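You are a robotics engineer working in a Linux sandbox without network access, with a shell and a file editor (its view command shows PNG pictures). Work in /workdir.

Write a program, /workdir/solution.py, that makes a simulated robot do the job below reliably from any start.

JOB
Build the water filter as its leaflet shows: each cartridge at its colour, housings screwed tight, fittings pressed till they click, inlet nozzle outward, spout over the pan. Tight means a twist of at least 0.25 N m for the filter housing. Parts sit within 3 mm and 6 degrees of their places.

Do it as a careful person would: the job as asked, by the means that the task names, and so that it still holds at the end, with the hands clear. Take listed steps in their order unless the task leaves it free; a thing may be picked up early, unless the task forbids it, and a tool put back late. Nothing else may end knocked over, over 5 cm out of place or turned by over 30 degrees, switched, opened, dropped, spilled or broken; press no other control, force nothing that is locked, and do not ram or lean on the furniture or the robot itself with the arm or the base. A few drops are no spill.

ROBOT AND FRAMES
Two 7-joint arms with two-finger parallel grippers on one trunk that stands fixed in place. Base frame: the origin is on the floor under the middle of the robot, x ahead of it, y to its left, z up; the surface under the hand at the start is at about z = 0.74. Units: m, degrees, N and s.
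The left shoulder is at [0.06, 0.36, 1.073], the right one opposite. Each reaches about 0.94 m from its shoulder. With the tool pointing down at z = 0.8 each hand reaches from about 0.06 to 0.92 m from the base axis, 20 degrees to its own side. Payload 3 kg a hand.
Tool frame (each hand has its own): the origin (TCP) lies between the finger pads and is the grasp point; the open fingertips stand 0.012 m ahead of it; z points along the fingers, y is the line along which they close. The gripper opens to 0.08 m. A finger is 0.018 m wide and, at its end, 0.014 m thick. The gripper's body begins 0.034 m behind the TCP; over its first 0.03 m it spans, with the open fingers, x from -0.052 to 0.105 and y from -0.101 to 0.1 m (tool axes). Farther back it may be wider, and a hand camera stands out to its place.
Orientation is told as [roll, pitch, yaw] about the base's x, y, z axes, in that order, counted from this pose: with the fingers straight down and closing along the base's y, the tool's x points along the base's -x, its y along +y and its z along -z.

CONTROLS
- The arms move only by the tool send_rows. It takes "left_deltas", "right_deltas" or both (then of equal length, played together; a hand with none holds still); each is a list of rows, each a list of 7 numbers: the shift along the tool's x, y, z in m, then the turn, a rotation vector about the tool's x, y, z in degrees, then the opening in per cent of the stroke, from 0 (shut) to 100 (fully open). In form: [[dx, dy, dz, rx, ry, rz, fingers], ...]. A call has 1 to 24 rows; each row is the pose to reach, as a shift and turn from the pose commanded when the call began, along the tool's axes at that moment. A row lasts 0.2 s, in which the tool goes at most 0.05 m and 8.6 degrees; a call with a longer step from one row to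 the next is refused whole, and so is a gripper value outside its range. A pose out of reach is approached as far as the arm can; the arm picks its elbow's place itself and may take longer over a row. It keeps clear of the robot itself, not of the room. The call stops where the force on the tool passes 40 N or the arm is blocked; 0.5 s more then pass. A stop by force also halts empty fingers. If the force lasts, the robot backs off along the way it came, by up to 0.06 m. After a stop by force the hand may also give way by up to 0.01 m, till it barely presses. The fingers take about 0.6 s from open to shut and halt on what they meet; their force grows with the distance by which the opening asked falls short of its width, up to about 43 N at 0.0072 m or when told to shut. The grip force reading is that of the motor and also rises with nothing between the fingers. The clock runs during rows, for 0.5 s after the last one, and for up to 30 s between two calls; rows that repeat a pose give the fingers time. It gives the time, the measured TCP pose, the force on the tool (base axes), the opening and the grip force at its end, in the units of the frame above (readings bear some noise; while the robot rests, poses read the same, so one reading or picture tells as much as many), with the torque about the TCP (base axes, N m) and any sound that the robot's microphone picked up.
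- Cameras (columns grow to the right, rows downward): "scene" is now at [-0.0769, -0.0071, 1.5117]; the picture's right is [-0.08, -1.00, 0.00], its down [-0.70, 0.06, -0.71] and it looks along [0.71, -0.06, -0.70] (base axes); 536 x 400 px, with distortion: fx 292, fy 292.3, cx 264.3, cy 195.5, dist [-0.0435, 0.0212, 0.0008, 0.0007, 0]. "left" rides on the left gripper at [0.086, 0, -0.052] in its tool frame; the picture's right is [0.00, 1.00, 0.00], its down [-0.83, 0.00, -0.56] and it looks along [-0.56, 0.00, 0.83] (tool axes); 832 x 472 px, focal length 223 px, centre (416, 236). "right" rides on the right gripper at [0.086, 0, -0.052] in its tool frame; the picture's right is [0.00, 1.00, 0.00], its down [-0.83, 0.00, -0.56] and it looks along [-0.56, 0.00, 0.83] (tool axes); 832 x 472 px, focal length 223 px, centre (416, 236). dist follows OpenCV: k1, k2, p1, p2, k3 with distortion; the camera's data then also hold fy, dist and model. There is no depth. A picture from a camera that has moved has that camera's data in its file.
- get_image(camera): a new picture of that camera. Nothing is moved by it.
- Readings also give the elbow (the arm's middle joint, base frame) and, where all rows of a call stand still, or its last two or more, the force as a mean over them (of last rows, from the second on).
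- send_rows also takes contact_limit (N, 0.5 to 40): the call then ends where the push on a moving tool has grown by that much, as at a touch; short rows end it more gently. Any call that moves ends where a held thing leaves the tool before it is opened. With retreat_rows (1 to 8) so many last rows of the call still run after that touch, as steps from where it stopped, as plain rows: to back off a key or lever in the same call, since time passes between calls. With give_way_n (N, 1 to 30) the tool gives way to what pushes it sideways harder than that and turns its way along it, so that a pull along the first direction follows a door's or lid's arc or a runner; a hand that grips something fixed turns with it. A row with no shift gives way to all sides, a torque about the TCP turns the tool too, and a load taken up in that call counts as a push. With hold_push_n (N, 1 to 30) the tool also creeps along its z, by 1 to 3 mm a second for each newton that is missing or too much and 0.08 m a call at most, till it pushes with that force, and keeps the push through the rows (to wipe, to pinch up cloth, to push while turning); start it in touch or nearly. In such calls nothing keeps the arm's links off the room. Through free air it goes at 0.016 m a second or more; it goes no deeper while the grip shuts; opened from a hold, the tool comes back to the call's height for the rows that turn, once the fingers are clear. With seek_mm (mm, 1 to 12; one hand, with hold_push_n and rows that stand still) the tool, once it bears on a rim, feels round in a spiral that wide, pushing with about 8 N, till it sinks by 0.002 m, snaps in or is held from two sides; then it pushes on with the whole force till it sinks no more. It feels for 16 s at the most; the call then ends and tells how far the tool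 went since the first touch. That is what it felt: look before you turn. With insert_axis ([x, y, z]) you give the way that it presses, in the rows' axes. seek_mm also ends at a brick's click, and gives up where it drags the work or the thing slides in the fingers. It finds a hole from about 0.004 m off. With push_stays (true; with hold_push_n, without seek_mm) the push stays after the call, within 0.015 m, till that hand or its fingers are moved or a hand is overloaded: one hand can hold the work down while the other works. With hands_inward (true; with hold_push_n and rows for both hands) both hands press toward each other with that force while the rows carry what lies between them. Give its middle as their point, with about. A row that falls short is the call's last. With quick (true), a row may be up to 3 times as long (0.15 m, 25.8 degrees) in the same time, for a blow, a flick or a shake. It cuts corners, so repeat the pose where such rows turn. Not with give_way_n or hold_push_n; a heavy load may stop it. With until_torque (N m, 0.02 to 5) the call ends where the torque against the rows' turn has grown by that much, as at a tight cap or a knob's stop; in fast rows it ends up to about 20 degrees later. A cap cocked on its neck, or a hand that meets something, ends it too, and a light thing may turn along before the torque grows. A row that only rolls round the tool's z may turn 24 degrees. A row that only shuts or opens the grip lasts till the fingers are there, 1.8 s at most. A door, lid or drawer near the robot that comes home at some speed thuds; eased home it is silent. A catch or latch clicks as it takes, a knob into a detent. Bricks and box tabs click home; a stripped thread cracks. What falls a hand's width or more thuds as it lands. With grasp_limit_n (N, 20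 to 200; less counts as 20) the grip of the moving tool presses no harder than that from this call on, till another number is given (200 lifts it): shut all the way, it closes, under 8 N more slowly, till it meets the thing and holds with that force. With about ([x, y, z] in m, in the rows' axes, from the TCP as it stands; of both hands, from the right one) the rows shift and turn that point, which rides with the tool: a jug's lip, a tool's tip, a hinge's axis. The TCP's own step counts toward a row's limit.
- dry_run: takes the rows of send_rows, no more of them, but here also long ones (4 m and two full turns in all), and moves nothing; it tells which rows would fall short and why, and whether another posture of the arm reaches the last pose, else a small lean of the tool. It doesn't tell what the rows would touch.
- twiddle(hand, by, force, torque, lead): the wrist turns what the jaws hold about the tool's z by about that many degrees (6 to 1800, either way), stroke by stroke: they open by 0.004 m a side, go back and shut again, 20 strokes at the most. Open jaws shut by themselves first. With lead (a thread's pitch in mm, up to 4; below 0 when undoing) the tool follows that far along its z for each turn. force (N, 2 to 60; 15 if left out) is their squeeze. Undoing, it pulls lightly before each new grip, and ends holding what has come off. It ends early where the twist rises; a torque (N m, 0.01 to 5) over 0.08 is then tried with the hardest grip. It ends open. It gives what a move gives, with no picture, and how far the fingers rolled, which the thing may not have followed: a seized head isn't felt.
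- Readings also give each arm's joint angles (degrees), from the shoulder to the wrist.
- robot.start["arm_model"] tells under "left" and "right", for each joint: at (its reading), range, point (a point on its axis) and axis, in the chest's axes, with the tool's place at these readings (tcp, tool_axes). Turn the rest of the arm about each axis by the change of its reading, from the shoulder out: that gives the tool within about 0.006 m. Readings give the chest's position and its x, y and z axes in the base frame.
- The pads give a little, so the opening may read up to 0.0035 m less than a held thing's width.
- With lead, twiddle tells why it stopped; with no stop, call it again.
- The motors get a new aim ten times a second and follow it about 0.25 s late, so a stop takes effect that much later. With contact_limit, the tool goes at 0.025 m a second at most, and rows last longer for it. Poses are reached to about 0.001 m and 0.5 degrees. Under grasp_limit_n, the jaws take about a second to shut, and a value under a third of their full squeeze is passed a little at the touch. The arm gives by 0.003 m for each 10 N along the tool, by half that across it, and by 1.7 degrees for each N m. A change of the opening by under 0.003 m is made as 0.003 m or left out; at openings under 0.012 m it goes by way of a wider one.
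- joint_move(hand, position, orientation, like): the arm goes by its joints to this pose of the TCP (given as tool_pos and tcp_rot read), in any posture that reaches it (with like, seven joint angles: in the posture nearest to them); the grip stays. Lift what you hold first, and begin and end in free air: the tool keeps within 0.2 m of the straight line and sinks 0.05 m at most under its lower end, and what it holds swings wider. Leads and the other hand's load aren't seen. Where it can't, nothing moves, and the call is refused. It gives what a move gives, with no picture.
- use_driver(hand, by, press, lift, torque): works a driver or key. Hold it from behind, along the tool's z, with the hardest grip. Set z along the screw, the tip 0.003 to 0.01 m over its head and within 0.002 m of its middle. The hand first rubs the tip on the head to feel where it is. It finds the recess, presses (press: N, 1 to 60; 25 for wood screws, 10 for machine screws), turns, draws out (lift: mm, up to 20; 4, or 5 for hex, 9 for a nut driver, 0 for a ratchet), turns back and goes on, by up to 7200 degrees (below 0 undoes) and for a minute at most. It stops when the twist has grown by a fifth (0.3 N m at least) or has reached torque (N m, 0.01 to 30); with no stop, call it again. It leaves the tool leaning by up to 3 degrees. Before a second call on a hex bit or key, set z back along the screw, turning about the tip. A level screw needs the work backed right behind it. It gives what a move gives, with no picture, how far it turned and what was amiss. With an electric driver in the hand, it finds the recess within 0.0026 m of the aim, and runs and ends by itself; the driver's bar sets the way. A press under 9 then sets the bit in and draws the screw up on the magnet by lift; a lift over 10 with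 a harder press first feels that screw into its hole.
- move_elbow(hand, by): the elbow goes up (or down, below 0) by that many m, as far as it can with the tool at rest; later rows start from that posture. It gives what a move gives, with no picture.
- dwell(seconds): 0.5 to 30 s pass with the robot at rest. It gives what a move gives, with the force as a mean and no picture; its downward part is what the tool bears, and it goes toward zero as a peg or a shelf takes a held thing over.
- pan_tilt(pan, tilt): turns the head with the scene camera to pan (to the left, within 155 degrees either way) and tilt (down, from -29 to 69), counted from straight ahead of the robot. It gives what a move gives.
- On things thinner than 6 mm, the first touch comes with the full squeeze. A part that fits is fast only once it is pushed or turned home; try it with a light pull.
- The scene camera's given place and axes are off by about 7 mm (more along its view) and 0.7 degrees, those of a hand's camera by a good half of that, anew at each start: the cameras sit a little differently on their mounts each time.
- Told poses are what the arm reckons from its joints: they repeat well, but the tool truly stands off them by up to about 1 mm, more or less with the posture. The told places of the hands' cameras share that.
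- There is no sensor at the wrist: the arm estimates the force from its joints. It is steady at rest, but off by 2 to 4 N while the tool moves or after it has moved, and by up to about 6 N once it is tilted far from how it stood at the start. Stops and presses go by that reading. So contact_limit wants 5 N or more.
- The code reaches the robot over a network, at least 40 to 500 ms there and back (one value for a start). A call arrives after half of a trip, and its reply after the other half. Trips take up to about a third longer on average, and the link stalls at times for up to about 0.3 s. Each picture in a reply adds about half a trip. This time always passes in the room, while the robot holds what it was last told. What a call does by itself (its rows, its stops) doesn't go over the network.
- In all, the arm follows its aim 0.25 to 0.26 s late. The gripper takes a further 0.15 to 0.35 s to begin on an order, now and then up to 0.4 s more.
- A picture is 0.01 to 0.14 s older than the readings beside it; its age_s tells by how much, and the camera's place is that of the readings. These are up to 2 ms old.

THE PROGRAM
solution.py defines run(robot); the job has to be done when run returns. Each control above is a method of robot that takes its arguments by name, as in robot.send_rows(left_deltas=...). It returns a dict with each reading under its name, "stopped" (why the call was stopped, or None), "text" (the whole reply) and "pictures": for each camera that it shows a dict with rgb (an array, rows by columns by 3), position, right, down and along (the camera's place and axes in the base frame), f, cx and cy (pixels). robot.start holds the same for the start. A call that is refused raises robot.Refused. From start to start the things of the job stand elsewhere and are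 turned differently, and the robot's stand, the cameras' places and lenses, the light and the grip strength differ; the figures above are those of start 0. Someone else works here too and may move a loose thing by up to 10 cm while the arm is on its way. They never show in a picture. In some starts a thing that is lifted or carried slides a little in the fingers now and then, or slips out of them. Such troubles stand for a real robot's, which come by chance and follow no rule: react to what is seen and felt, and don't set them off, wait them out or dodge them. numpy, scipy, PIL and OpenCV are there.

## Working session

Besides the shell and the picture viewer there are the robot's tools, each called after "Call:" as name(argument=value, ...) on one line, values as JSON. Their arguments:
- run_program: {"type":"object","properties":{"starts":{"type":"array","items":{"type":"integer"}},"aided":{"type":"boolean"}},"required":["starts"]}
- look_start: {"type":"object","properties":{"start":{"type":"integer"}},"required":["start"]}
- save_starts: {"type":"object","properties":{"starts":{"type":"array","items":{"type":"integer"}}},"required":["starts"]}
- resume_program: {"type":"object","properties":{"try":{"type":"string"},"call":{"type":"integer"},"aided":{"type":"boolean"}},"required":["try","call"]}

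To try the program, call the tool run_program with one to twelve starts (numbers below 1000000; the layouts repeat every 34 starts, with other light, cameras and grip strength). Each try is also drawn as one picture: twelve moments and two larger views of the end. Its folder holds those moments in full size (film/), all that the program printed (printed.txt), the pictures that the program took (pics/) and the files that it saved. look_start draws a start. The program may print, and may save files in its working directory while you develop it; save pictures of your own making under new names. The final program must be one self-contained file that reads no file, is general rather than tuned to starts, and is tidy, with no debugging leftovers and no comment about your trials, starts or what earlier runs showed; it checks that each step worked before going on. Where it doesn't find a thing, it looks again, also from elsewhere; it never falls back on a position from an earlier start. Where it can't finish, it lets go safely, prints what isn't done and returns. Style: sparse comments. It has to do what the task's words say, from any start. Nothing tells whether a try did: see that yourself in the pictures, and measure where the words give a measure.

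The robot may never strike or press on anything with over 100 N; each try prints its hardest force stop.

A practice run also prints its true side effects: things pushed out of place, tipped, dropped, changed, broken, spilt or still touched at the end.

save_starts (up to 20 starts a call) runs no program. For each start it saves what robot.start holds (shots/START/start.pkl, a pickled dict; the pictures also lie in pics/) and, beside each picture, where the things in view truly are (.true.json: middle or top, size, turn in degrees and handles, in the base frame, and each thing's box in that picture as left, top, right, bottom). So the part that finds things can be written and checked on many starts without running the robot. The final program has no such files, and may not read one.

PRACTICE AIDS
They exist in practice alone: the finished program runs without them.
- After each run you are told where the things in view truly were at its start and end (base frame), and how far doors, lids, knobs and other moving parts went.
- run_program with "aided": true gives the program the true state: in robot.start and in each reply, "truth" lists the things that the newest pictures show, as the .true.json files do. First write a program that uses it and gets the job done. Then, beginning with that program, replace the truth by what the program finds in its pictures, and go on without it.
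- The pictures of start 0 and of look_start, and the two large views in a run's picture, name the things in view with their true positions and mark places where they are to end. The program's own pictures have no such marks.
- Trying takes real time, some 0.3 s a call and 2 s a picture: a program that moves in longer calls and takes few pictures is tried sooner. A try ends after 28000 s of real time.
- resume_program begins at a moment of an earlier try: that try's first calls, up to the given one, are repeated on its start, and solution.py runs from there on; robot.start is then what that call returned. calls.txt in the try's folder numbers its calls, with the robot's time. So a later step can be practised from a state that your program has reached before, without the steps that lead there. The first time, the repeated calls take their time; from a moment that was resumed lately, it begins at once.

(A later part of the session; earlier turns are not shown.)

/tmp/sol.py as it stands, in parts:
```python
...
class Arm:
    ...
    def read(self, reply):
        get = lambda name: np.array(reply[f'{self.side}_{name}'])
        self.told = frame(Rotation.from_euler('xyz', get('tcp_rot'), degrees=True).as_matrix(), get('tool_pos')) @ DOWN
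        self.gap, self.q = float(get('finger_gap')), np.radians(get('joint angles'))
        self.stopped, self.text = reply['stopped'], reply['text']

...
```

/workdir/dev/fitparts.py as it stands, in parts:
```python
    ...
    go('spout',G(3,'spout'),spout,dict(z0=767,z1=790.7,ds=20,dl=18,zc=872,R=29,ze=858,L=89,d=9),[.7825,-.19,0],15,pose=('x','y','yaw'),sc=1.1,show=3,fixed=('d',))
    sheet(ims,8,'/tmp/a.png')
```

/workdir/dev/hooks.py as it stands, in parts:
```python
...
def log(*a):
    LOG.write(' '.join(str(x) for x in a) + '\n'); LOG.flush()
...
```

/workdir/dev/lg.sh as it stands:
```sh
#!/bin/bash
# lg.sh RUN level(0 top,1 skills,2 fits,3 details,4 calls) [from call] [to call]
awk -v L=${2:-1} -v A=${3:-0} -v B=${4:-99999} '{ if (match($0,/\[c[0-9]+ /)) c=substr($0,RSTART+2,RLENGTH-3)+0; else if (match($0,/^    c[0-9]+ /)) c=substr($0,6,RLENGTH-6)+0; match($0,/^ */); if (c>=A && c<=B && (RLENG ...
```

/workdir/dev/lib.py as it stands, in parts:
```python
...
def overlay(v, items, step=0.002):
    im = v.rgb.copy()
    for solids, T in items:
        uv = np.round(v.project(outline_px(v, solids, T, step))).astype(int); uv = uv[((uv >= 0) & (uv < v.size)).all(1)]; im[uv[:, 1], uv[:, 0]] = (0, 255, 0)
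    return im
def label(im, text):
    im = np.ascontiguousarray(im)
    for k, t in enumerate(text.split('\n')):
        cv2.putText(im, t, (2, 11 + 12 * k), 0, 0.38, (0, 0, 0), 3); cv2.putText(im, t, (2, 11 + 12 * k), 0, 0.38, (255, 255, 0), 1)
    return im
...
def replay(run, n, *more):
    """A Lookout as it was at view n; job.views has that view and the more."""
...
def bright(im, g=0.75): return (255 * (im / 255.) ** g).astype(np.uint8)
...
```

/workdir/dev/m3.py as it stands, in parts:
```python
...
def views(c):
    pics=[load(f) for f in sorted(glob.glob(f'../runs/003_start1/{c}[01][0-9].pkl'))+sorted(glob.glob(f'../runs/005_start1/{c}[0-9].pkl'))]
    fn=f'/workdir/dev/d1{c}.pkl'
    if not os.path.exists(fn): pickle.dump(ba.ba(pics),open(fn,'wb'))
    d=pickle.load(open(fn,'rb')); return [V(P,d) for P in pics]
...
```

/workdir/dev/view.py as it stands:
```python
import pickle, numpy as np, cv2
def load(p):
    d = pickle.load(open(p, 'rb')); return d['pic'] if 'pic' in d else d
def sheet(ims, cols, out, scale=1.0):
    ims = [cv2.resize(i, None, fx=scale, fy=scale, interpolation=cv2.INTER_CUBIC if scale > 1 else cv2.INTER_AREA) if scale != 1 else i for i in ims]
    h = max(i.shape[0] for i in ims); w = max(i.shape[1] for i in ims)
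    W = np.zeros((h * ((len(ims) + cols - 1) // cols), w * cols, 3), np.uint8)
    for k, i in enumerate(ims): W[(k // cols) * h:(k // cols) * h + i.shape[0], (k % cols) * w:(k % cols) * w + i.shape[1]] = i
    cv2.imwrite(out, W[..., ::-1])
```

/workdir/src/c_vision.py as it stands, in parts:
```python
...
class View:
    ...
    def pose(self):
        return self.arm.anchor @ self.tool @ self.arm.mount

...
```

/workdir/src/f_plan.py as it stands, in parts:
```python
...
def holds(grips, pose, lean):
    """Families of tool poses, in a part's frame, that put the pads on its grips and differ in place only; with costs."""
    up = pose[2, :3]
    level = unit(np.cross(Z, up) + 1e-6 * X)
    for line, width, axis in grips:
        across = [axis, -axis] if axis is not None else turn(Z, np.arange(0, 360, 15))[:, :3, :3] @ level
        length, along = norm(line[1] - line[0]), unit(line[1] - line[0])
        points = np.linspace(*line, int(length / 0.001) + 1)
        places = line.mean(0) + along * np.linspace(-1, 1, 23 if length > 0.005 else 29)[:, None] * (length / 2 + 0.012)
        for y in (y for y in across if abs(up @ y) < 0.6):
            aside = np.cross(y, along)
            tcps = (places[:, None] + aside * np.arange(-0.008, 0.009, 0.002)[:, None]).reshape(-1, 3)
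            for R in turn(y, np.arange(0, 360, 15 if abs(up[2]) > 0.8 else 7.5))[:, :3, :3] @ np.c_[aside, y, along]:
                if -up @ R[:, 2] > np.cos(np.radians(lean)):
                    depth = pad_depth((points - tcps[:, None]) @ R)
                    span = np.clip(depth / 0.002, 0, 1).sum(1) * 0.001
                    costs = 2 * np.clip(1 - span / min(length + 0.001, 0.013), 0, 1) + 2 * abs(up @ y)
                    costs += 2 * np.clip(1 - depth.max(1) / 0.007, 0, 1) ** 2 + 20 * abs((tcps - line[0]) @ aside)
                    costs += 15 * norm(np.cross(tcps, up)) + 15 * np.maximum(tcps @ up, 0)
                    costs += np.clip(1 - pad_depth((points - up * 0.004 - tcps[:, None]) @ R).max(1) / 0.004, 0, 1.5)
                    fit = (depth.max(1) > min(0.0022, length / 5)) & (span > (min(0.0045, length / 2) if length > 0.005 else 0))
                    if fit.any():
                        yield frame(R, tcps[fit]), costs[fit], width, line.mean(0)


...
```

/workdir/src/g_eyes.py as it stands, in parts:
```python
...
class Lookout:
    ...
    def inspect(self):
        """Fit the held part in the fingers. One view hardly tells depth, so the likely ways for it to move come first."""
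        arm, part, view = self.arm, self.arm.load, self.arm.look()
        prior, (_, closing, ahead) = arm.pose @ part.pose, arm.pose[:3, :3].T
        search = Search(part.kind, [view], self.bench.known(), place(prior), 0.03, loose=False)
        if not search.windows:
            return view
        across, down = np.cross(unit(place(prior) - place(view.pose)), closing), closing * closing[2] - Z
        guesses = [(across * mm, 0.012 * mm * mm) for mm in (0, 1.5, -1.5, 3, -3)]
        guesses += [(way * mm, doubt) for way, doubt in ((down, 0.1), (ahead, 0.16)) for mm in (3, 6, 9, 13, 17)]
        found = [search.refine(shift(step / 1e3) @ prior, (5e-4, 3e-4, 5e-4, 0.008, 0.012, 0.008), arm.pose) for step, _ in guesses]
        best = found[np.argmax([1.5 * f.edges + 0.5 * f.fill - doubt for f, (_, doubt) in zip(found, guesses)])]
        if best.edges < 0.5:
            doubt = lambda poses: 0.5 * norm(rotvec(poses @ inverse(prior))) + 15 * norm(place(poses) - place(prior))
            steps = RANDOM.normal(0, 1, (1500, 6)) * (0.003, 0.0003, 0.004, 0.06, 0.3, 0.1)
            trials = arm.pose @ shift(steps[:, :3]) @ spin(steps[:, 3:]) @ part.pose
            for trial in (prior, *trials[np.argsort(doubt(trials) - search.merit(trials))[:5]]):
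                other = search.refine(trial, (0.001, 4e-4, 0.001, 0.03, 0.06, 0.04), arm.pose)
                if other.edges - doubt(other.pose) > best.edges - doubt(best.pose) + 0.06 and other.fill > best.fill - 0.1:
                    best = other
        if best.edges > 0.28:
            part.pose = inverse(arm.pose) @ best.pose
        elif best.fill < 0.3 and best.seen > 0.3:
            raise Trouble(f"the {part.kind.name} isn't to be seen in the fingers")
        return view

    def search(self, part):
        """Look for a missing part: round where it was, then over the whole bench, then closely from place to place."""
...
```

```bash
cd /workdir && sed -i 's/aside \* np.arange(-0.008, 0.009, 0.002)/aside * np.arange(-0.01, 0.011, 0.002)/' src/f_plan.py && grep -B3 -h "isn't to be seen in" runs/022_start*/log.txt | grep INHAND | cut -c1-120; grep -B25 -H "isn't to be seen in" runs/022_start*/log.txt | grep TAKE | cut -c1-130;  cat > /tmp/t3.py <<'EOF'
from lib import *
from PIL import Image
import re
ims=[]
for s in (0,2,5):
    L=open(f'/workdir/runs/022_start{s}/log.txt').read().split('\n')
    for k,l in enumerate(L):
        if "isn't to be seen in" in l:
            n=int(re.search(r'v(\d+)',L[k-1])[1]); j=replay(f'022_start{s}',n); p=j.arm.load; T=j.arm.pose@p.pose
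            ims.append(label(cv2.resize(bright(overlay(j.views[0],[(p.kind.solids,T)]))[180:460,276:556],None,fx=1.3,fy=1.3),f'{s} {n}'))
Image.fromarray(np.hstack(ims)).save('/tmp/a.png')
EOF
dev/py /tmp/t3.py
```

```text
  INHAND v22 (9.3 -0.0 21.5) d [0. 0. 0.] r [0. 0. 0.] #0 q 0.22 e 0.19 f 0.15 s 1.4 lead 1.00
  INHAND v18 (19.9 0.0 0.7) d [0. 0. 0.] r [0. 0. 0.] #2 q 0.21 e 0.14 f 0.27 s 1.0 lead 1.00
  INHAND v39 (-20.0 0.0 17.3) d [0. 0. 0.] r [0. 0. 0.] #1 q 0.23 e 0.21 f 0.06 s 0.9 lead 1.00
  INHAND v30 (22.3 -0.0 18.3) d [0. 0. 0.] r [0. 0. 0.] #2 q 0.18 e 0.20 f -0.05 s 1.3 lead 1.00
runs/022_start0/log.txt- TAKE fetch link tube 14.9 r w31+16 lean 30 tcp (-8.1 21.7 0.9) [c99 t169.8 r280 u84]
runs/022_start2/log.txt- TAKE fetch link tube 12.3 l w31+16 lean 23 tcp (-8.0 -18.0 0.0) [c73 t144.0 r284 u103]
runs/022_start2/log.txt- TAKE fetch link tube 15.5 r w31+6 lean 11 tcp (-7.8 24.7 1.2) [c185 t338.3 r425 u139]
runs/022_start5/log.txt- TAKE fetch link tube 16.5 l w31+16 lean 8 tcp (-8.4 26.2 -3.4) [c137 t252.0 r302 u82]
```

View /tmp/a.png

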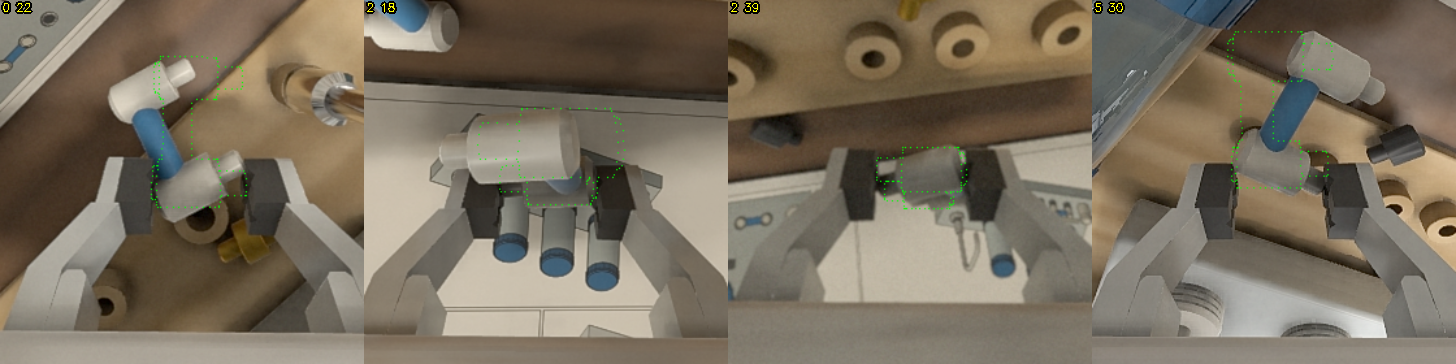

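```bash
cd /workdir && f() { W=190 dev/lg.sh $1 $2 $3 $4 | grep -v "audit\|w/o\|plan \|^==\|DONE\|register" | sed 's/clicks . //; s/ lead.*//; s/\[c\([0-9]*\) t.*/c\1/; s/the force on the tool changed.*//' | cut -c1-140 | head -$5; echo; }; f 022_start2 3 512 636 40; f 022_start0 3 545 582 12; f 022_start3 3 302 348 16; f 022_start2 3 355 379 12
```

```text
 TAKE direct spout collar 5.6 r w33+16 lean 15 tcp (3.8 1.2 10.3) c512
  LOCATE v[84, 85] spout collar (135.8 -330.3 762.5) -> (131.1 -331.0 764.5) tilt 0 turn 0.0 q 0.75 e 0.65 f 0.68 s 2.4
  INHAND v86 (6.1 0.0 9.5) d [0.1 0.1 0.3] r [ 0.   0.5 -0. ] #0 q 0.64 e 0.63 f 0.06 s 1.0
 INSERT spout collar c530
  carried to (45.0 -135.0 784.0) tilt 0 lean 16 c534
  INHAND v87 (6.1 0.1 9.9) d [ 0.   0.  -0.1] r [ 0.  -0.2 -0. ] #0 q 0.64 e 0.54 f 0.60 s 1.0
   lower 5 N -> 16.7 xy [-0.2  0. ]
   lower 5 N -> 16.0 xy [ 0. -0.]
   lower 5 N -> 8.1 xy [-0.   0.3]
   lower 5 N -> 8.5 xy [-0.9 -0.5]
   lower 5 N -> 9.8 xy [-0.4  1.5]
   lower 5 N -> 11.5 xy [-1.2  0.7]
   lower 5 N -> 15.2 xy [ 3.2 -1.1]
   lower 5 N -> 9.1 xy [-0.9 -0.5]
   lower 5 N -> 9.1 xy [2.  1.1]
   lower 5 N -> 9.3 xy [-0.9  1.3]
   lower 5 N -> 9.1 xy [ 0.7 -1.3]
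 TROUBLE the spout collar doesn't go in
 RECOVER spout collar c570
 SET_DOWN  c570
  carried to (-160.0 -120.0 744.8) tilt 0 lean 15 c574
   lower 5 N -> 4.5 xy [0.2 0.1]
  LOCATE v[88, 89] spout collar (-159.9 -119.9 749.3) -> (-160.9 -120.6 744.5) tilt 0 turn 0.2 q 0.56 e 0.46 f 0.61 s 2.3
 TAKE direct spout collar 4.5 r w33+16 lean 0 tcp (0.0 0.0 9.0) c585
  LOCATE v[90, 91] spout collar (-160.9 -120.6 744.5) -> (-160.5 -120.6 744.5) tilt 0 turn 0.0 q 0.66 e 0.56 f 0.62 s 2.3
  INHAND v92 (-0.0 -0.0 9.0) d [-0.1  0.2 -1. ] r [-0.  -0.2 -0. ] #0 q 0.58 e 0.49 f 0.38 s 1.1
 INSERT spout collar c601
  carried to (45.0 -135.0 784.0) tilt 0 lean 0 c605
  INHAND v93 (-0.1 0.2 8.0) d [ 0.3 -0.1 -0.3] r [ 0.  -0.3  0. ] #0 q 0.59 e 0.49 f 0.69 s 1.1
   lower 5 N -> 0.5 xy [0.1 0.3]
  LOCATE v[94, 95] spout collar (45.1 -134.7 784.5) -> (37.0 -133.0 800.5) tilt 50 turn 50.2 q 0.42 e 0.32 f 0.78 s 1.5
 TAKE direct spout collar 5.9 r w33+10 lean 50 tcp (3.2 2.4 9.0) c619
  LOCATE v[96, 97] spout collar (37.0 -133.0 800.5) -> (45.2 -133.0 791.8) tilt 20 turn 61.0 q 0.57 e 0.47 f 0.61 s 0.6
  LOCATE v[96, 97, 98, 99] spout collar (45.2 -133.0 791.8) -> (45.0 -134.9 784.5) tilt 0 turn 19.8 q 0.54 e 0.44 f 0.49 s 2.7
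 TROUBLE the spout collar lies otherwise than it seemed
 RECOVER spout collar c635
 TAKE direct tap knob 0.7 r w30+16 lean 0 tcp (0.0 0.0 6.1) c636

 TAKE direct spout collar 5.3 r w33+16 lean 15 tcp (2.2 3.4 10.3) c545
  LOCATE v[82, 83] spout collar (135.0 -330.3 762.5) -> (134.3 -330.4 762.5) tilt 0 turn 0.0 q 0.77 e 0.67 f 0.61 s 2.3
  INHAND v84 (7.1 0.0 9.2) d [-0.4 -0.  -1.4] r [ 0.2 -0.3 -0. ] #1 q 0.68 e 0.58 f 0.39 s 1.0
 INSERT spout collar c564
 TROUBLE the arm was stopped on its way: stopped in row 9 (right hand): 
 RECOVER spout collar c568
 SET_DOWN  c568
  carried to (-40.0 -135.0 784.8) tilt 0 lean 15 c572
   lower 5 N -> 3.4 xy [ 0.1 -0.1]
  LOCATE v[85, 86] spout collar (-39.8 -135.1 788.1) -> (-40.0 -136.0 784.5) tilt 0 turn 0.2 q 0.66 e 0.56 f 0.39 s 2.3
 TAKE direct spout collar 6.9 r w33+6 lean 15 tcp (-1.9 0.7 10.3) c582

 TAKE direct tap valve 4.9 l w18+16 lean 7 tcp (-5.8 -1.5 6.4) c302
  LOCATE v[49, 50] tap valve (-161.7 -5.6 748.7) -> (-161.4 -5.1 748.8) tilt 90 turn 0.4 q 0.68 e 0.58 f 0.92 s 2.0
  INHAND v51 (-6.1 -0.0 6.9) d [-0.4  0.  -0.6] r [0.  0.6 0. ] #0 q 0.67 e 0.57 f 0.55 s 0.8
 INSERT tap valve c319
  carried to (-50.0 -66.0 797.5) tilt 0 lean 82 c323
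  INHAND v52 (-6.5 0.0 6.2) d [-0.  -0.1 -0.1] r [-0.  0. -0.] #0 q 0.69 e 0.59 f 0.83 s 0.8
   lower 6 N -> 6.0 xy [-0.2  0.1]
   lower 12 N -> 3.7 xy [ 0.  -0.1]
   lower 20 N -> 1.0 xy [1.7 0.4]
   lower 20 N -> 1.1 xy [1.8 0.6]
   lower 27 N -> -2.6 xy [1.5 0.3]
   lower 34 N -> -2.8 xy [1.4 0.1]
 TROUBLE the arm was stopped on its way: stopped in row 3 (left hand): 
 RECOVER tap valve c335
 PRESS tap valve c337
   lower 20 N -> 3.7 xy [-0.1 -0.4]

 TAKE direct flush stopper 4.6 l w16+16 lean 15 tcp (-0.2 -8.0 9.9) c355
  LOCATE v[62, 63] flush stopper (-157.0 0.7 747.7) -> LOST q 0.30 e 0.26 f 0.16 s 1.9
 TROUBLE the flush stopper isn't where it was
 RECOVER flush stopper c366
 SEARCH flush stopper c367
  FOUND flush stopper (-199.4 62.4 747.7) tilt 90 az 109 least 0.58 last q 0.64 e 0.54 f 0.80 s 3.9
 TAKE direct flush stopper 4.9 l w16+16 lean 23 tcp (-1.8 7.8 11.7) c378
```

```bash
cd /workdir; wc src/*.py; ls runs | tail -20; cat dev/b.sh
```

```text
   236   1191   9493 src/a_geom.py
   158   1481  10059 src/b_models.py
   394   2810  22418 src/c_vision.py
   260   1858  15498 src/d_arm.py
    81    496   3938 src/e_bench.py
   158   1347  10141 src/f_plan.py
   169   1135   9433 src/g_eyes.py
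   190   1136  10289 src/h_hands.py
   231   1531  12617 src/i_job.py
  1877  12985 103886 total
014_start8
015_start2
015_start3
016_start0
016_start1
017_start0
017_start1
018_start1
019_start1
019_start5
020_start14
020_start3
020_start5
021_start14
022_start0
022_start1
022_start2
022_start3
022_start5
022_start8
#!/bin/bash
# b.sh 'python settings'  -> solution.py with dev hooks
cd /workdir; cat src/[a-z]_*.py dev/hooks.py > solution.py; echo "$1" >> solution.py; python -c "import ast;ast.parse(open('solution.py').read())"
```

```bash
cd /workdir; cat src/h_hands.py
```

```text
# Taking parts, setting them down and fastening them.

PROBES = np.array([(0, 0), (1.2, 0), (-1.2, 0), (0, 1.1), (0, -1.1), (2.3, 0), (-2.3, 0), (1.3, 1.3), (-1.3, -1.3), (1.3, -1.3), (-1.3, 1.3)]) / 1e3
PUSHES = (20, 27, 34)
TIGHT = (LINK, SIEVE, STOPPER, VALVE, KNOB, SPOUT)
# For pressing from above: the opening on the way down, the opening at work, and how far below the part's top the fingertips are.
TOPS = {LINK: (0.022, 0.022, 0), RING: (0.046, 0.046, 0), VALVE: (0.026, 0.0085, 0.0103), SPOUT: (0.03, 0, 0.047)}


class Worker(Lookout):
    def take(self, plan):
        part, arm = plan.part, self.use(plan.arm)
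        before, obstacles = part.pose, self.obstacles()
        hover = lifted(before @ plan.tool, 0.04)
        arm.rise(obstacles)
        arm.grip(plan.gap)
        if not arm.fly(hover, plan.posture, obstacles, 0.93):
            part.failed.append(before @ plan.tool)
            raise Trouble('there is no free way')
        views = [arm.look()]
        self.audit(views, [p for p in self.bench.loose() if p.kind in LARGE])
        arm.glide(hover, obstacles)
        views.append(arm.look())
        self.locate(part, views, True)
        if np.any(np.array(mismatch(part.kind, before, part.pose)) > (0.008, 14)):
            self.locate(part, self.observe(place(part.pose), part.kind.radius, 4, views, part), True)
            raise Trouble(f'the {part.kind.name} lies otherwise than it seemed')
        grasp = frame((spin(Z * rotvec(part.pose @ inverse(before))[2]) @ hover)[:3, :3], place(part.pose @ plan.tool))
        self.close_on(plan, grasp)
        if not arm.slide(lifted(arm.pose, 0.008), 0.002, contact_limit=10):
            arm.slide(grasp, 0.002, contact_limit=5)
            self.release().fast = True
            part.failed.append(grasp)
            raise Trouble(f'the {part.kind.name} holds against a pull')
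        arm.glide(lifted(arm.pose, 0.032), self.obstacles())
        self.inspect()

    def close_on(self, plan, grasp):
        part, arm, obstacles = plan.part, plan.arm, self.obstacles()
        grasps = lifted(grasp, np.arange(5) * 0.0005)
        room = hand_clearance(grasps, plan.gap, obstacles, 0.0003)
        if room.max() < -0.0007:
            raise Trouble('there is no room for the fingers')
        grasp = grasps[(room - 0.2 * np.arange(5) * 0.0005).argmax()]
        part.failed.append(grasp)
        arm.glide(lifted(grasp, 0.04), obstacles)
        arm.glide(lifted(grasp, 0.004), obstacles)
        if part.kind is RING:
            arm.lower(grasp, 5)
        else:
            arm.slide(grasp, 0.001, contact_limit=7)
        if abs(arm.pose[2, 3] - grasp[2, 3]) > 0.0028:
            raise Trouble('the fingers have met something')
        arm.grip(0)
        skew = norm(rotvec(plan.tool @ inverse(plan.closed)))
        if not -0.0038 < arm.gap - plan.width < 0.002 + skew * part.kind.radius:
            arm.grip(plan.gap)
            raise Trouble(f'the fingers have missed the {part.kind.name}')
        held = inverse(arm.pose) @ part.pose
        if arm.gap - plan.width < 0.002:
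            # The pads centre and square what they hold, but leave it as it lay within their plane.
            ideal = inverse(plan.closed)
            held = ideal @ plan.tool @ held
            held = nudge(ideal, np.r_[place(held) - place(ideal), rotvec(held @ inverse(ideal))] * (1, 0, 1, 0, 1, 0))
        arm.hold(part, held)
        part.failed.pop()
        part.fast, part.pushes = False, 0

    def carry(self, targets, extra, height):
        """Bring the held part to that height above the best of the targets; that target."""
        arm, obstacles = self.arm, self.obstacles()
        tools = targets @ inverse(arm.load.pose)
        room = way_off(tools, np.full(len(tools), arm.gap), obstacles)
        costs = extra + comfort(tools[:, 2, 2]) + np.where(room > -0.0025, np.minimum(room_cost(room), 3), np.inf)
        return targets[arm.reach(tools, costs, obstacles, height)]

    def release(self):
        """Open as wide as there is room for, and draw back the clearest way."""
        arm, part = self.arm, self.arm.let_go()
        gaps = np.minimum(0.08, arm.gap + np.array([0.026, 0.018, 0.012, 0.008, 0.0045]))
        free = hand_clearance(np.array([arm.pose] * len(gaps)), gaps, self.obstacles(part)) > 0.001
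        arm.grip(gaps[free.argmax() if free.any() and part.kind is not RING else -1])
        back = -arm.pose[:3, 2]
        legs = [shift(np.outer(np.linspace(0.004, 0.045, 10), way)) @ arm.pose for way in (Z, unit(Z + back), back)]
        arm.glide(max(legs, key=lambda leg: arm.clearance(leg, self.obstacles(), 0.003).sum())[-1], self.obstacles())
        return part

    def set_down(self, targets, extra):
        tool = self.carry(targets, extra, 0.012) @ inverse(self.arm.load.pose)
        self.arm.lower(tool, 5)
        self.check(self.release(), True)

    def enter(self, seat, target, forces):
        """Feel for the way into the seat, round where it is seen to be; the tool's pose for the part at home, and how far above that it is."""
        arm, height = self.arm, seat.entry
        for look in sorted({seat.entry, min(seat.entry, 0.03)}, reverse=True):
            if not arm.slide(lifted(target @ inverse(arm.load.pose), look + 0.006), 0.005, contact_limit=6):
                raise Trouble(f'the {seat.kind.name} has met something above its seat')
            self.register([self.inspect()], place(target))
            height = look
        across, tries = unit(np.cross(arm.pose[:3, 1], Z)), 2
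        for a, b in PROBES:
            tool = shift(a * across + b * np.cross(Z, across)) @ target @ inverse(arm.load.pose)
            arm.slide(lifted(tool, height + 0.003), 0.004)
            for force in forces:
                height = arm.lower(tool, force)
                if height < 0.003:
                    break
            if tries and seat.kind in TIGHT and seat.inside <= height < seat.entry - 0.004:
                (tool, height), tries = self.wriggle(tool, height, force), tries - 1
            if height < seat.inside:
                return tool, height
            arm.slide(lifted(arm.pose, 0.003), 0.004)
        raise Trouble(f"the {seat.kind.name} doesn't go in")

    def wriggle(self, tool, height, force):
        """Tilt a part that sticks halfway about its lower end; the tool's pose with which it goes deepest, and how high it stays."""
        arm, tried = self.arm, [(tool, height)]
        end = place(tool @ arm.load.pose) - Z * arm.load.kind.middle
        for tilt in (3.5, -3.5, 7, -7, None):
            trial = min(tried, key=lambda t: t[1])[0] if tilt is None else about(end, turn(tool[:3, 1], tilt)) @ tool
            arm.slide(lifted(arm.pose, max(height + 0.002 - tried[-1][1], 0.0005)), 0.004)
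            arm.slide(lifted(trial, max(height + 0.002, tried[-1][1])), 0.004)
            tried.append((trial, arm.lower(trial, force)))
            if tried[-1][1] < max(0.003, height - 0.0028):
                break
        return tried[-1]

    def insert(self, seat):
        arm, part, clicks = self.arm, self.arm.load, self.arm.clicks
        target = lifted(self.carry(seat.targets(), 0, seat.entry - seat.hold + 0.008), -seat.hold)
        firm = seat.snaps and norm(place(inverse(part.pose))[:2]) < 0.012
        tool, height = self.enter(seat, target, (6, 12, 20) if firm else (6, 10) if seat.snaps else (5,))
        for force in PUSHES if firm else ():
            if arm.clicks == clicks:
                arm.lower(tool, force)
        self.release()
        part.fast = arm.clicks > clicks if seat.snaps else height < 0.002 and not seat.hold
        if seat.snaps and part.fast:
            part.pose = target
        else:
            part.pose = lifted(seat.pose, 0.003) if part.kind is RING else part.pose
            self.check(part)

    def come_over(self, part, point, yaws, gap):
        """Bring the tool straight above a point of a seated part; its pose at that point."""
        arm = self.use(self.handy(point))
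        arm.rise(self.obstacles(), point[2] + 0.04)
        arm.grip(gap)
        tools = shift(point) @ turn(Z, yaws) @ DOWN
        costs = room_cost(way_in(tools, np.full(len(tools), gap), self.obstacles(part)) + 0.001)
        return tools[arm.reach(tools, costs, self.obstacles(), 0.035)]

    def press(self, seat, part):
        """Press a part home from above: a link on both caps, the valve and a ring on their shoulders, the spout by its pipe."""
        wide, gap, below = TOPS.get(part.kind, (0, 0, 0))
        yaws = np.arange(0, 360, 180 if part.kind in (LINK, SPOUT) else 30)
        tool = self.come_over(part, place(seat.pose) + Z * (part.kind.middle - below + 0.012), yaws, wide)
        arm, clicks, part.pushes = self.arm, self.arm.clicks, part.pushes + 1
        self.register([arm.look()], place(seat.pose))
        arm.glide(lifted(tool, max(part.pose[2, 3] - seat.pose[2, 3], 0) + 0.004), self.obstacles())
        arm.grip(gap)
        for force in PUSHES if seat.snaps else (10,):
            if arm.clicks == clicks:
                arm.lower(tool, force)
        part.fast = arm.clicks > clicks
        arm.grip(wide)
        arm.slide(lifted(tool, below + 0.03))
        if part.fast:
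            part.pose = part.kind.nearest(seat.pose, part.pose)
        else:
            self.check(part)

    def screw(self, seat, part):
        """Turn a housing by its cap till the twist rises; one that has seized too high is undone first."""
        cap = place(part.pose) + Z * (HOUSING.middle - 0.007)
        tool = self.come_over(part, np.r_[(cap + place(seat.pose))[:2] / 2, cap[2]], np.arange(0, 360, 15), 0.072)
        arm, part.pushes = self.arm, part.pushes + 1
        if not arm.slide(tool, 0.003, contact_limit=8):
            raise Trouble('the fingers have met the housing')
        if part.fast:
            arm.call('twiddle', hand=arm.side, by=-450, force=30, torque=0.8, lead=-3)
        arm.call('twiddle', hand=arm.side, by=1200, force=20, torque=0.45, lead=3)
        part.fast = 'twist at the wrist rose' in arm.text
        part.pose = lifted(part.pose, max(arm.pose[2, 3] - tool[2, 3], seat.pose[2, 3] - part.pose[2, 3]))
        arm.grip(0.072)
        arm.glide(lifted(arm.pose, 0.035), self.obstacles())
        self.check(part)
```

```bash
cd /workdir; cat src/i_job.py
```

```text
# The leaflet's steps, and the way through them.


class Seat:
    """Where a part belongs. Counted from there in mm, it comes in from entry, is in below inside, and is let go of at hold."""

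    def __init__(self, kind, at, z, entry, inside, snaps=False, hold=0, yaws=(0,)):
        self.kind, self.pose, self.snaps, self.yaws = kind, kind.standing(*at, z), snaps, np.array(yaws)
        self.entry, self.inside, self.hold = entry / 1e3, inside / 1e3, hold / 1e3

    def targets(self):
        return np.vstack([self.kind.alike(pose) for pose in lifted(self.pose, self.hold) @ turn(Z, self.yaws)])

    def misfit(self, part):
        """How far a part is beside and above this seat, and by how many degrees it is askew."""
        offset = place(part.pose) - place(self.pose)
        return norm(offset[:2]), offset[2], mismatch(self.kind, self.targets(), part.pose)[1].min()

    def has(self, part):
        """Whether the part is in this seat, though maybe not home."""
        limits = 0.003 + self.kind.radius / 6, min(self.entry, 0.02), 6 if self.kind is ELBOW and not part.fast else 20
        return np.all(np.less(self.misfit(part), limits))

    def is_home(self, part, slack):
        if self.snaps or self.kind is HOUSING and not part.fast:
            return part.fast
        limits = 0.0025, min(0.004, self.entry / 2), max(3, np.degrees(0.002 / self.kind.radius))
        return np.all(np.less(self.misfit(part), np.multiply(limits, slack + (part.fast and not self.hold))))


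STEPS = [[Seat(LINK, (-50, 92), 782.3, 11, 5, True), Seat(LINK, (-50, 26), 782.3, 11, 5, True), Seat(SIEVE, (-50, 150), 779.5, 16, 5)],
         [Seat(STOPPER, (-50, -24), 782.3, 11, 6, True), Seat(VALVE, (-50, -66), 781.5, 12, 7.5, True), Seat(ELBOW, (-50, 150), 780, 27, 8, True)],
         [Seat(COLLAR, (45, -135), 779.5, 20, 5), Seat(KNOB, (-50, -66), 803, 13.5, 7, True), Seat(PAN, (-40, -135), 779.7, 7, 2.2)],
         [*[Seat(RING, at, 779.5, 30, 30, hold=28) for at in BOSSES], Seat(GRID, (-40, -135), 782, 17.5, 4)],
         [Seat(kind, at, 791.3, 19.5, 6) for kind, at in zip(CARTRIDGES, BOSSES)],
         [Seat(HOUSING, at, 783.5, 106, 12, hold=7.5) for at in BOSSES],
         [Seat(SPOUT, (45, -135), 782.2, 17, 5.5, True)]]
SPOUT_STAND = Seat(SPOUT, (155, -185), 750.5, 18.5, 5.5, yaws=range(0, 360, 15))
STAGES = 'direct', 'stand', 'fetch'
PAN_FRAME = np.array([-0.04, -0.135, 0.78])
SPOTS = np.array([PAN_FRAME, *itertools.product((-0.16, -0.23), np.arange(-0.36, 0.5, 0.06), [TABLE])])


class Job(Worker):
    def where(self, part):
        return self.arm.pose @ part.pose if part.held else part.pose

    def resting(self, part, seat, poses, extra=0.0):
        """Free places on a level top for a part turned like these poses, with costs. Large parts await their turn at the sides."""
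        kind, others, waits = part.kind, self.bench.known(part)[len(FIXED):], part.kind is not seat.kind
        turned = (turn(Z, np.arange(0, 360, 30))[:, None] @ frame(poses[:, :3, :3])).reshape(-1, 4, 4)
        turned = lifted(turned, 0.0003 - apply(turned, kind.cloud.points)[..., 2].min(1))
        upright, way = (abs(turned[:, 2, 2]) > 0.95).all(), norm((SPOTS - place(self.where(part)))[:, :2])
        costs = 2 * way + 3 * norm(SPOTS - place(seat.pose)) + waits * (3 * (kind in LARGE) * (abs(SPOTS[:, 1]) < 0.28) + 5 * (way < 0.08))
        costs[0] = costs.min() if upright and kind.radius < 0.036 and not waits else np.inf
        costs[distance(others + BOARD[:1], SPOTS + Z * 0.02) < min(kind.radius, 0.055) + 0.005] = np.inf
        costs += 30 * np.maximum(kind.radius + 0.04 - distance(others + ROOM[1:], SPOTS), 0)
        best = np.argsort(costs)[:3]
        targets = (shift(SPOTS[best])[:, None] @ turned).reshape(-1, 4, 4)
        costs = np.repeat(costs[best] - costs.min(), len(turned)) + np.resize(extra, len(targets))
        costs += 0.7 * (1 + targets[:, 0, 2]) * (not upright)
        free = kind.cloud.clearance(targets, others + BOARD[:1] + ROOM[1:]) > 0.012
        targets, costs = targets[free], costs[free]
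        if upright:
            return targets, costs
        return np.vstack([lifted(targets, drop) for drop in (0, 0.004, 0.009)]), np.concatenate([costs, costs + 1, costs + 2.5])

    def direct(self, part, seat, obstacles):
        """A plan that takes the part to its seat in one go."""
        sink = 0.0012 * seat.snaps
        plan = abs(part.pose[2, 2]) > 0.9 and Planner(part, obstacles, self.arms, 22).best(seat.targets(), 0, 3, sink)
        return plan or Planner(part, obstacles, self.arms).best(seat.targets(), 0, 1, sink)

    def stand(self, part, seat, obstacles):
        """A plan that stands the part up where there is room to take it from above."""
        if part.kind is SPOUT:
            return seat.kind is SPOUT and not SPOUT_STAND.has(part) and self.direct(part, SPOUT_STAND, obstacles)
        goals = self.resting(part, seat, np.array([SAME, turn(X, 180)][:1 + part.kind.ends]))
        plan = abs(part.pose[2, 2]) > 0.9 and Planner(part, obstacles, self.arms, 22).best(*goals)
        return plan or Planner(part, obstacles, self.arms).best(*goals)

    def fetch(self, part, seat, obstacles):
        """A plan that lays the part on its side on the front of the table, or so nearly that it tips over by itself."""
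        kind, up = part.kind, part.pose[2, :3]
        if abs(up[2]) > 0.7:
            sides = (kind.flat, -kind.flat) if kind.turns else circle(1, 1, 8)
            slants = (0,) if kind in LARGE else (0, 0.5)
            poses = np.array([swing(unit(side + slant * up), Z) for slant in slants for side in sides])
            extra = 3 * abs(poses[:, 2, 2]) + 3 * (kind is SPOUT) * (poses[:, 2, 1] > 0)
            return Planner(part, obstacles, self.arms).best(*self.resting(part, seat, poses, extra))
        goals = self.resting(part, seat, kind.levelled(part.pose)[None])
        plan = Planner(part, obstacles, self.arms, 55).best(*goals)
        if kind not in LARGE and not (plan and plan.cost < 4.5):
            return Planner(part, obstacles, self.arms, 55, rough=True).best(*goals) or plan
        return plan

    def stages(self, part, seat):
        """The stages that would bring a part on toward the seat, or out of the way if it isn't its turn."""
        upright = part.pose[2, 2] > 0.7 or part.kind.ends and part.pose[2, 2] < -0.7
        if part.kind is not seat.kind:
            return STAGES[1:] if upright or part.kind in LARGE else STAGES[2:]
        return STAGES[:1] if part.stage == 'stand' and upright else STAGES[:2] if part.stage == 'fetch' else STAGES

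    def best_move(self, parts, seat, without=(), more=()):
        """A good plan of the earliest stage that has one, or else the cheapest; as if some parts were gone, or more solids there."""
        plans = []
        for k, stage in enumerate(STAGES):
            for part in (p for p in parts if stage in self.stages(p, seat)):
                plan = getattr(self, stage)(part, seat, self.bench.known(part, *without) + list(more))
                if plan:
                    plan.cost, plan.stage = plan.cost + 4 * k, stage
                    plans.append(plan)
            if any(plan.cost < 4 * k + 8 for plan in plans):
                break
        return min(plans, key=lambda plan: plan.cost, default=None)

    def make_room(self, parts, seat, depth=0):
        """A plan that moves aside something that keeps the hand from these parts, or from the seat."""
        points = np.array([place(p.pose) + Z * 0.04 for p in parts] + [place(seat.pose)])
        near = sorted(self.bench.loose(*parts), key=lambda other: distance(other.solids(), points).min())[:6]
        if not self.best_move(parts, seat, near):
            return None
        suspects = next(([other] for other in near if self.best_move(parts, seat, [other])), near[:3])
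        plan = next(filter(None, (self.best_move([other], seat) for other in suspects)), None)
        return plan or not depth and self.make_room(suspects[:1], seat, 1)

    def in_the_way(self, parts, seat):
        """Loose parts that lie on the seat, or that would be shut in behind the filter once it stands tall."""
        loose = self.bench.loose(*parts)
        yield from (p for p in loose if seat.kind.cloud.clearance(seat.pose, p.solids())[0] < 0.002)
        tall = [solid for later in STEPS[5] for solid in moved(later.pose, HOUSING.solids)]
        for part in (p for p in loose if seat.kind in CARTRIDGES and p.kind in (HOUSING, SPOUT) and p.pose[0, 3] > 0.08):
            if abs(part.pose[1, 3]) < 0.3 and not SPOUT_STAND.has(part) and not self.best_move([part], seat, self.bench.loose(), tall):
                yield part

    def move(self, parts, seat):
        """Take one of the parts a stage nearer to the seat, or first what is in the way."""
        choices = itertools.chain(([other] for other in self.in_the_way(parts, seat)), [parts])
        plan = next(filter(None, (self.best_move(some, seat) or self.make_room(some, seat) for some in choices)), None)
        if not plan:
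            for part in parts:
                part.lose()
            raise Trouble(f"the {seat.kind.name} can't be got at")
        self.take(plan)
        plan.part.stage = plan.stage
        if plan.stage == 'direct':
            self.insert(seat)
        elif plan.stage == 'stand' and plan.part.kind is SPOUT:
            self.insert(SPOUT_STAND)
        else:
            self.set_down(*plan.goals)

    def advance(self, seat, slack):
        """Do the next thing toward filling a seat."""
        for part in self.bench.missing():
            if part.kind in LARGE and part.last is not None and part.pose is None:
                self.search(part)
                part.last = None
        parts = [p for p in self.bench.loose() if p.kind is seat.kind]
        part = next((p for p in parts if seat.has(p)), None)
        if not parts:
            self.search(self.bench.missing(seat.kind)[0])
        elif not part:
            self.move(parts, seat)
        elif seat.is_home(part, slack):
            part.seat = seat
            self.review(seat)
        elif seat.kind is HOUSING and part.pushes < 4:
            self.screw(seat, part)
        elif (seat.snaps or seat.kind is RING) and part.pushes < 2:
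            self.press(seat, part)
        else:
            self.move([part], seat)

    def review(self, seat):
        """Before the housings go on and at the end, see that what only rests in its seat is still there."""
        kinds = CARTRIDGES if seat.kind in CARTRIDGES else [PAN, GRID] * (seat.kind is SPOUT)
        parts = [p for p in self.bench.placed() if p.seat and p.kind in kinds]
        if parts and len(parts) == len(kinds):
            middle = np.mean([place(p.pose) for p in parts], 0)
            self.audit(self.observe(middle, 0.04 * len(parts), 2, [], *parts), parts)

    def recover(self, seat=None):
        """Put down what is held, on a free place or else right below, and go up."""
        arm = self.arm
        for remedy in range(3):
            try:
                if arm.load and seat and remedy == 0:
                    self.set_down(*self.resting(arm.load, seat, arm.load.kind.levelled(self.where(arm.load))[None]))
                elif arm.load:
                    arm.slide(lifted(arm.pose, TABLE - arm.pose[2, 3]), 0.004, contact_limit=5)
                    self.release().lose()
                return arm.rise(self.obstacles())
            except Trouble:
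                continue

    def empty_seats(self):
        """The seats that are still to be filled, step by step."""
        filled = [part.seat for part in self.bench.parts]
        return list(filter(None, ([seat for seat in step if seat not in filled] for step in STEPS)))

    def build(self):
        tries = collections.Counter()
        while self.empty_seats():
            seat = min(self.empty_seats()[0], key=lambda seat: tries[seat] // 12)
            tries[seat] += 1
            if tries[seat] > 36:
                raise Trouble(f"the {seat.kind.name} can't be fitted")
            try:
                self.advance(seat, 1 + max(tries[seat] - 5, 0) / 12)
            except Trouble:
                self.recover(seat)


def run(robot):
    job = Job(robot)
    try:
        job.begin(robot)
        job.build()
    except Trouble as trouble:
        print('Stopped:', trouble)
    finally:
        job.recover()
    try:
        job.park()
    except Trouble:
        print("The arm couldn't be drawn back.")
    if job.empty_seats():
        print('Not fitted:', ', '.join(seat.kind.name for step in job.empty_seats() for seat in step))
```

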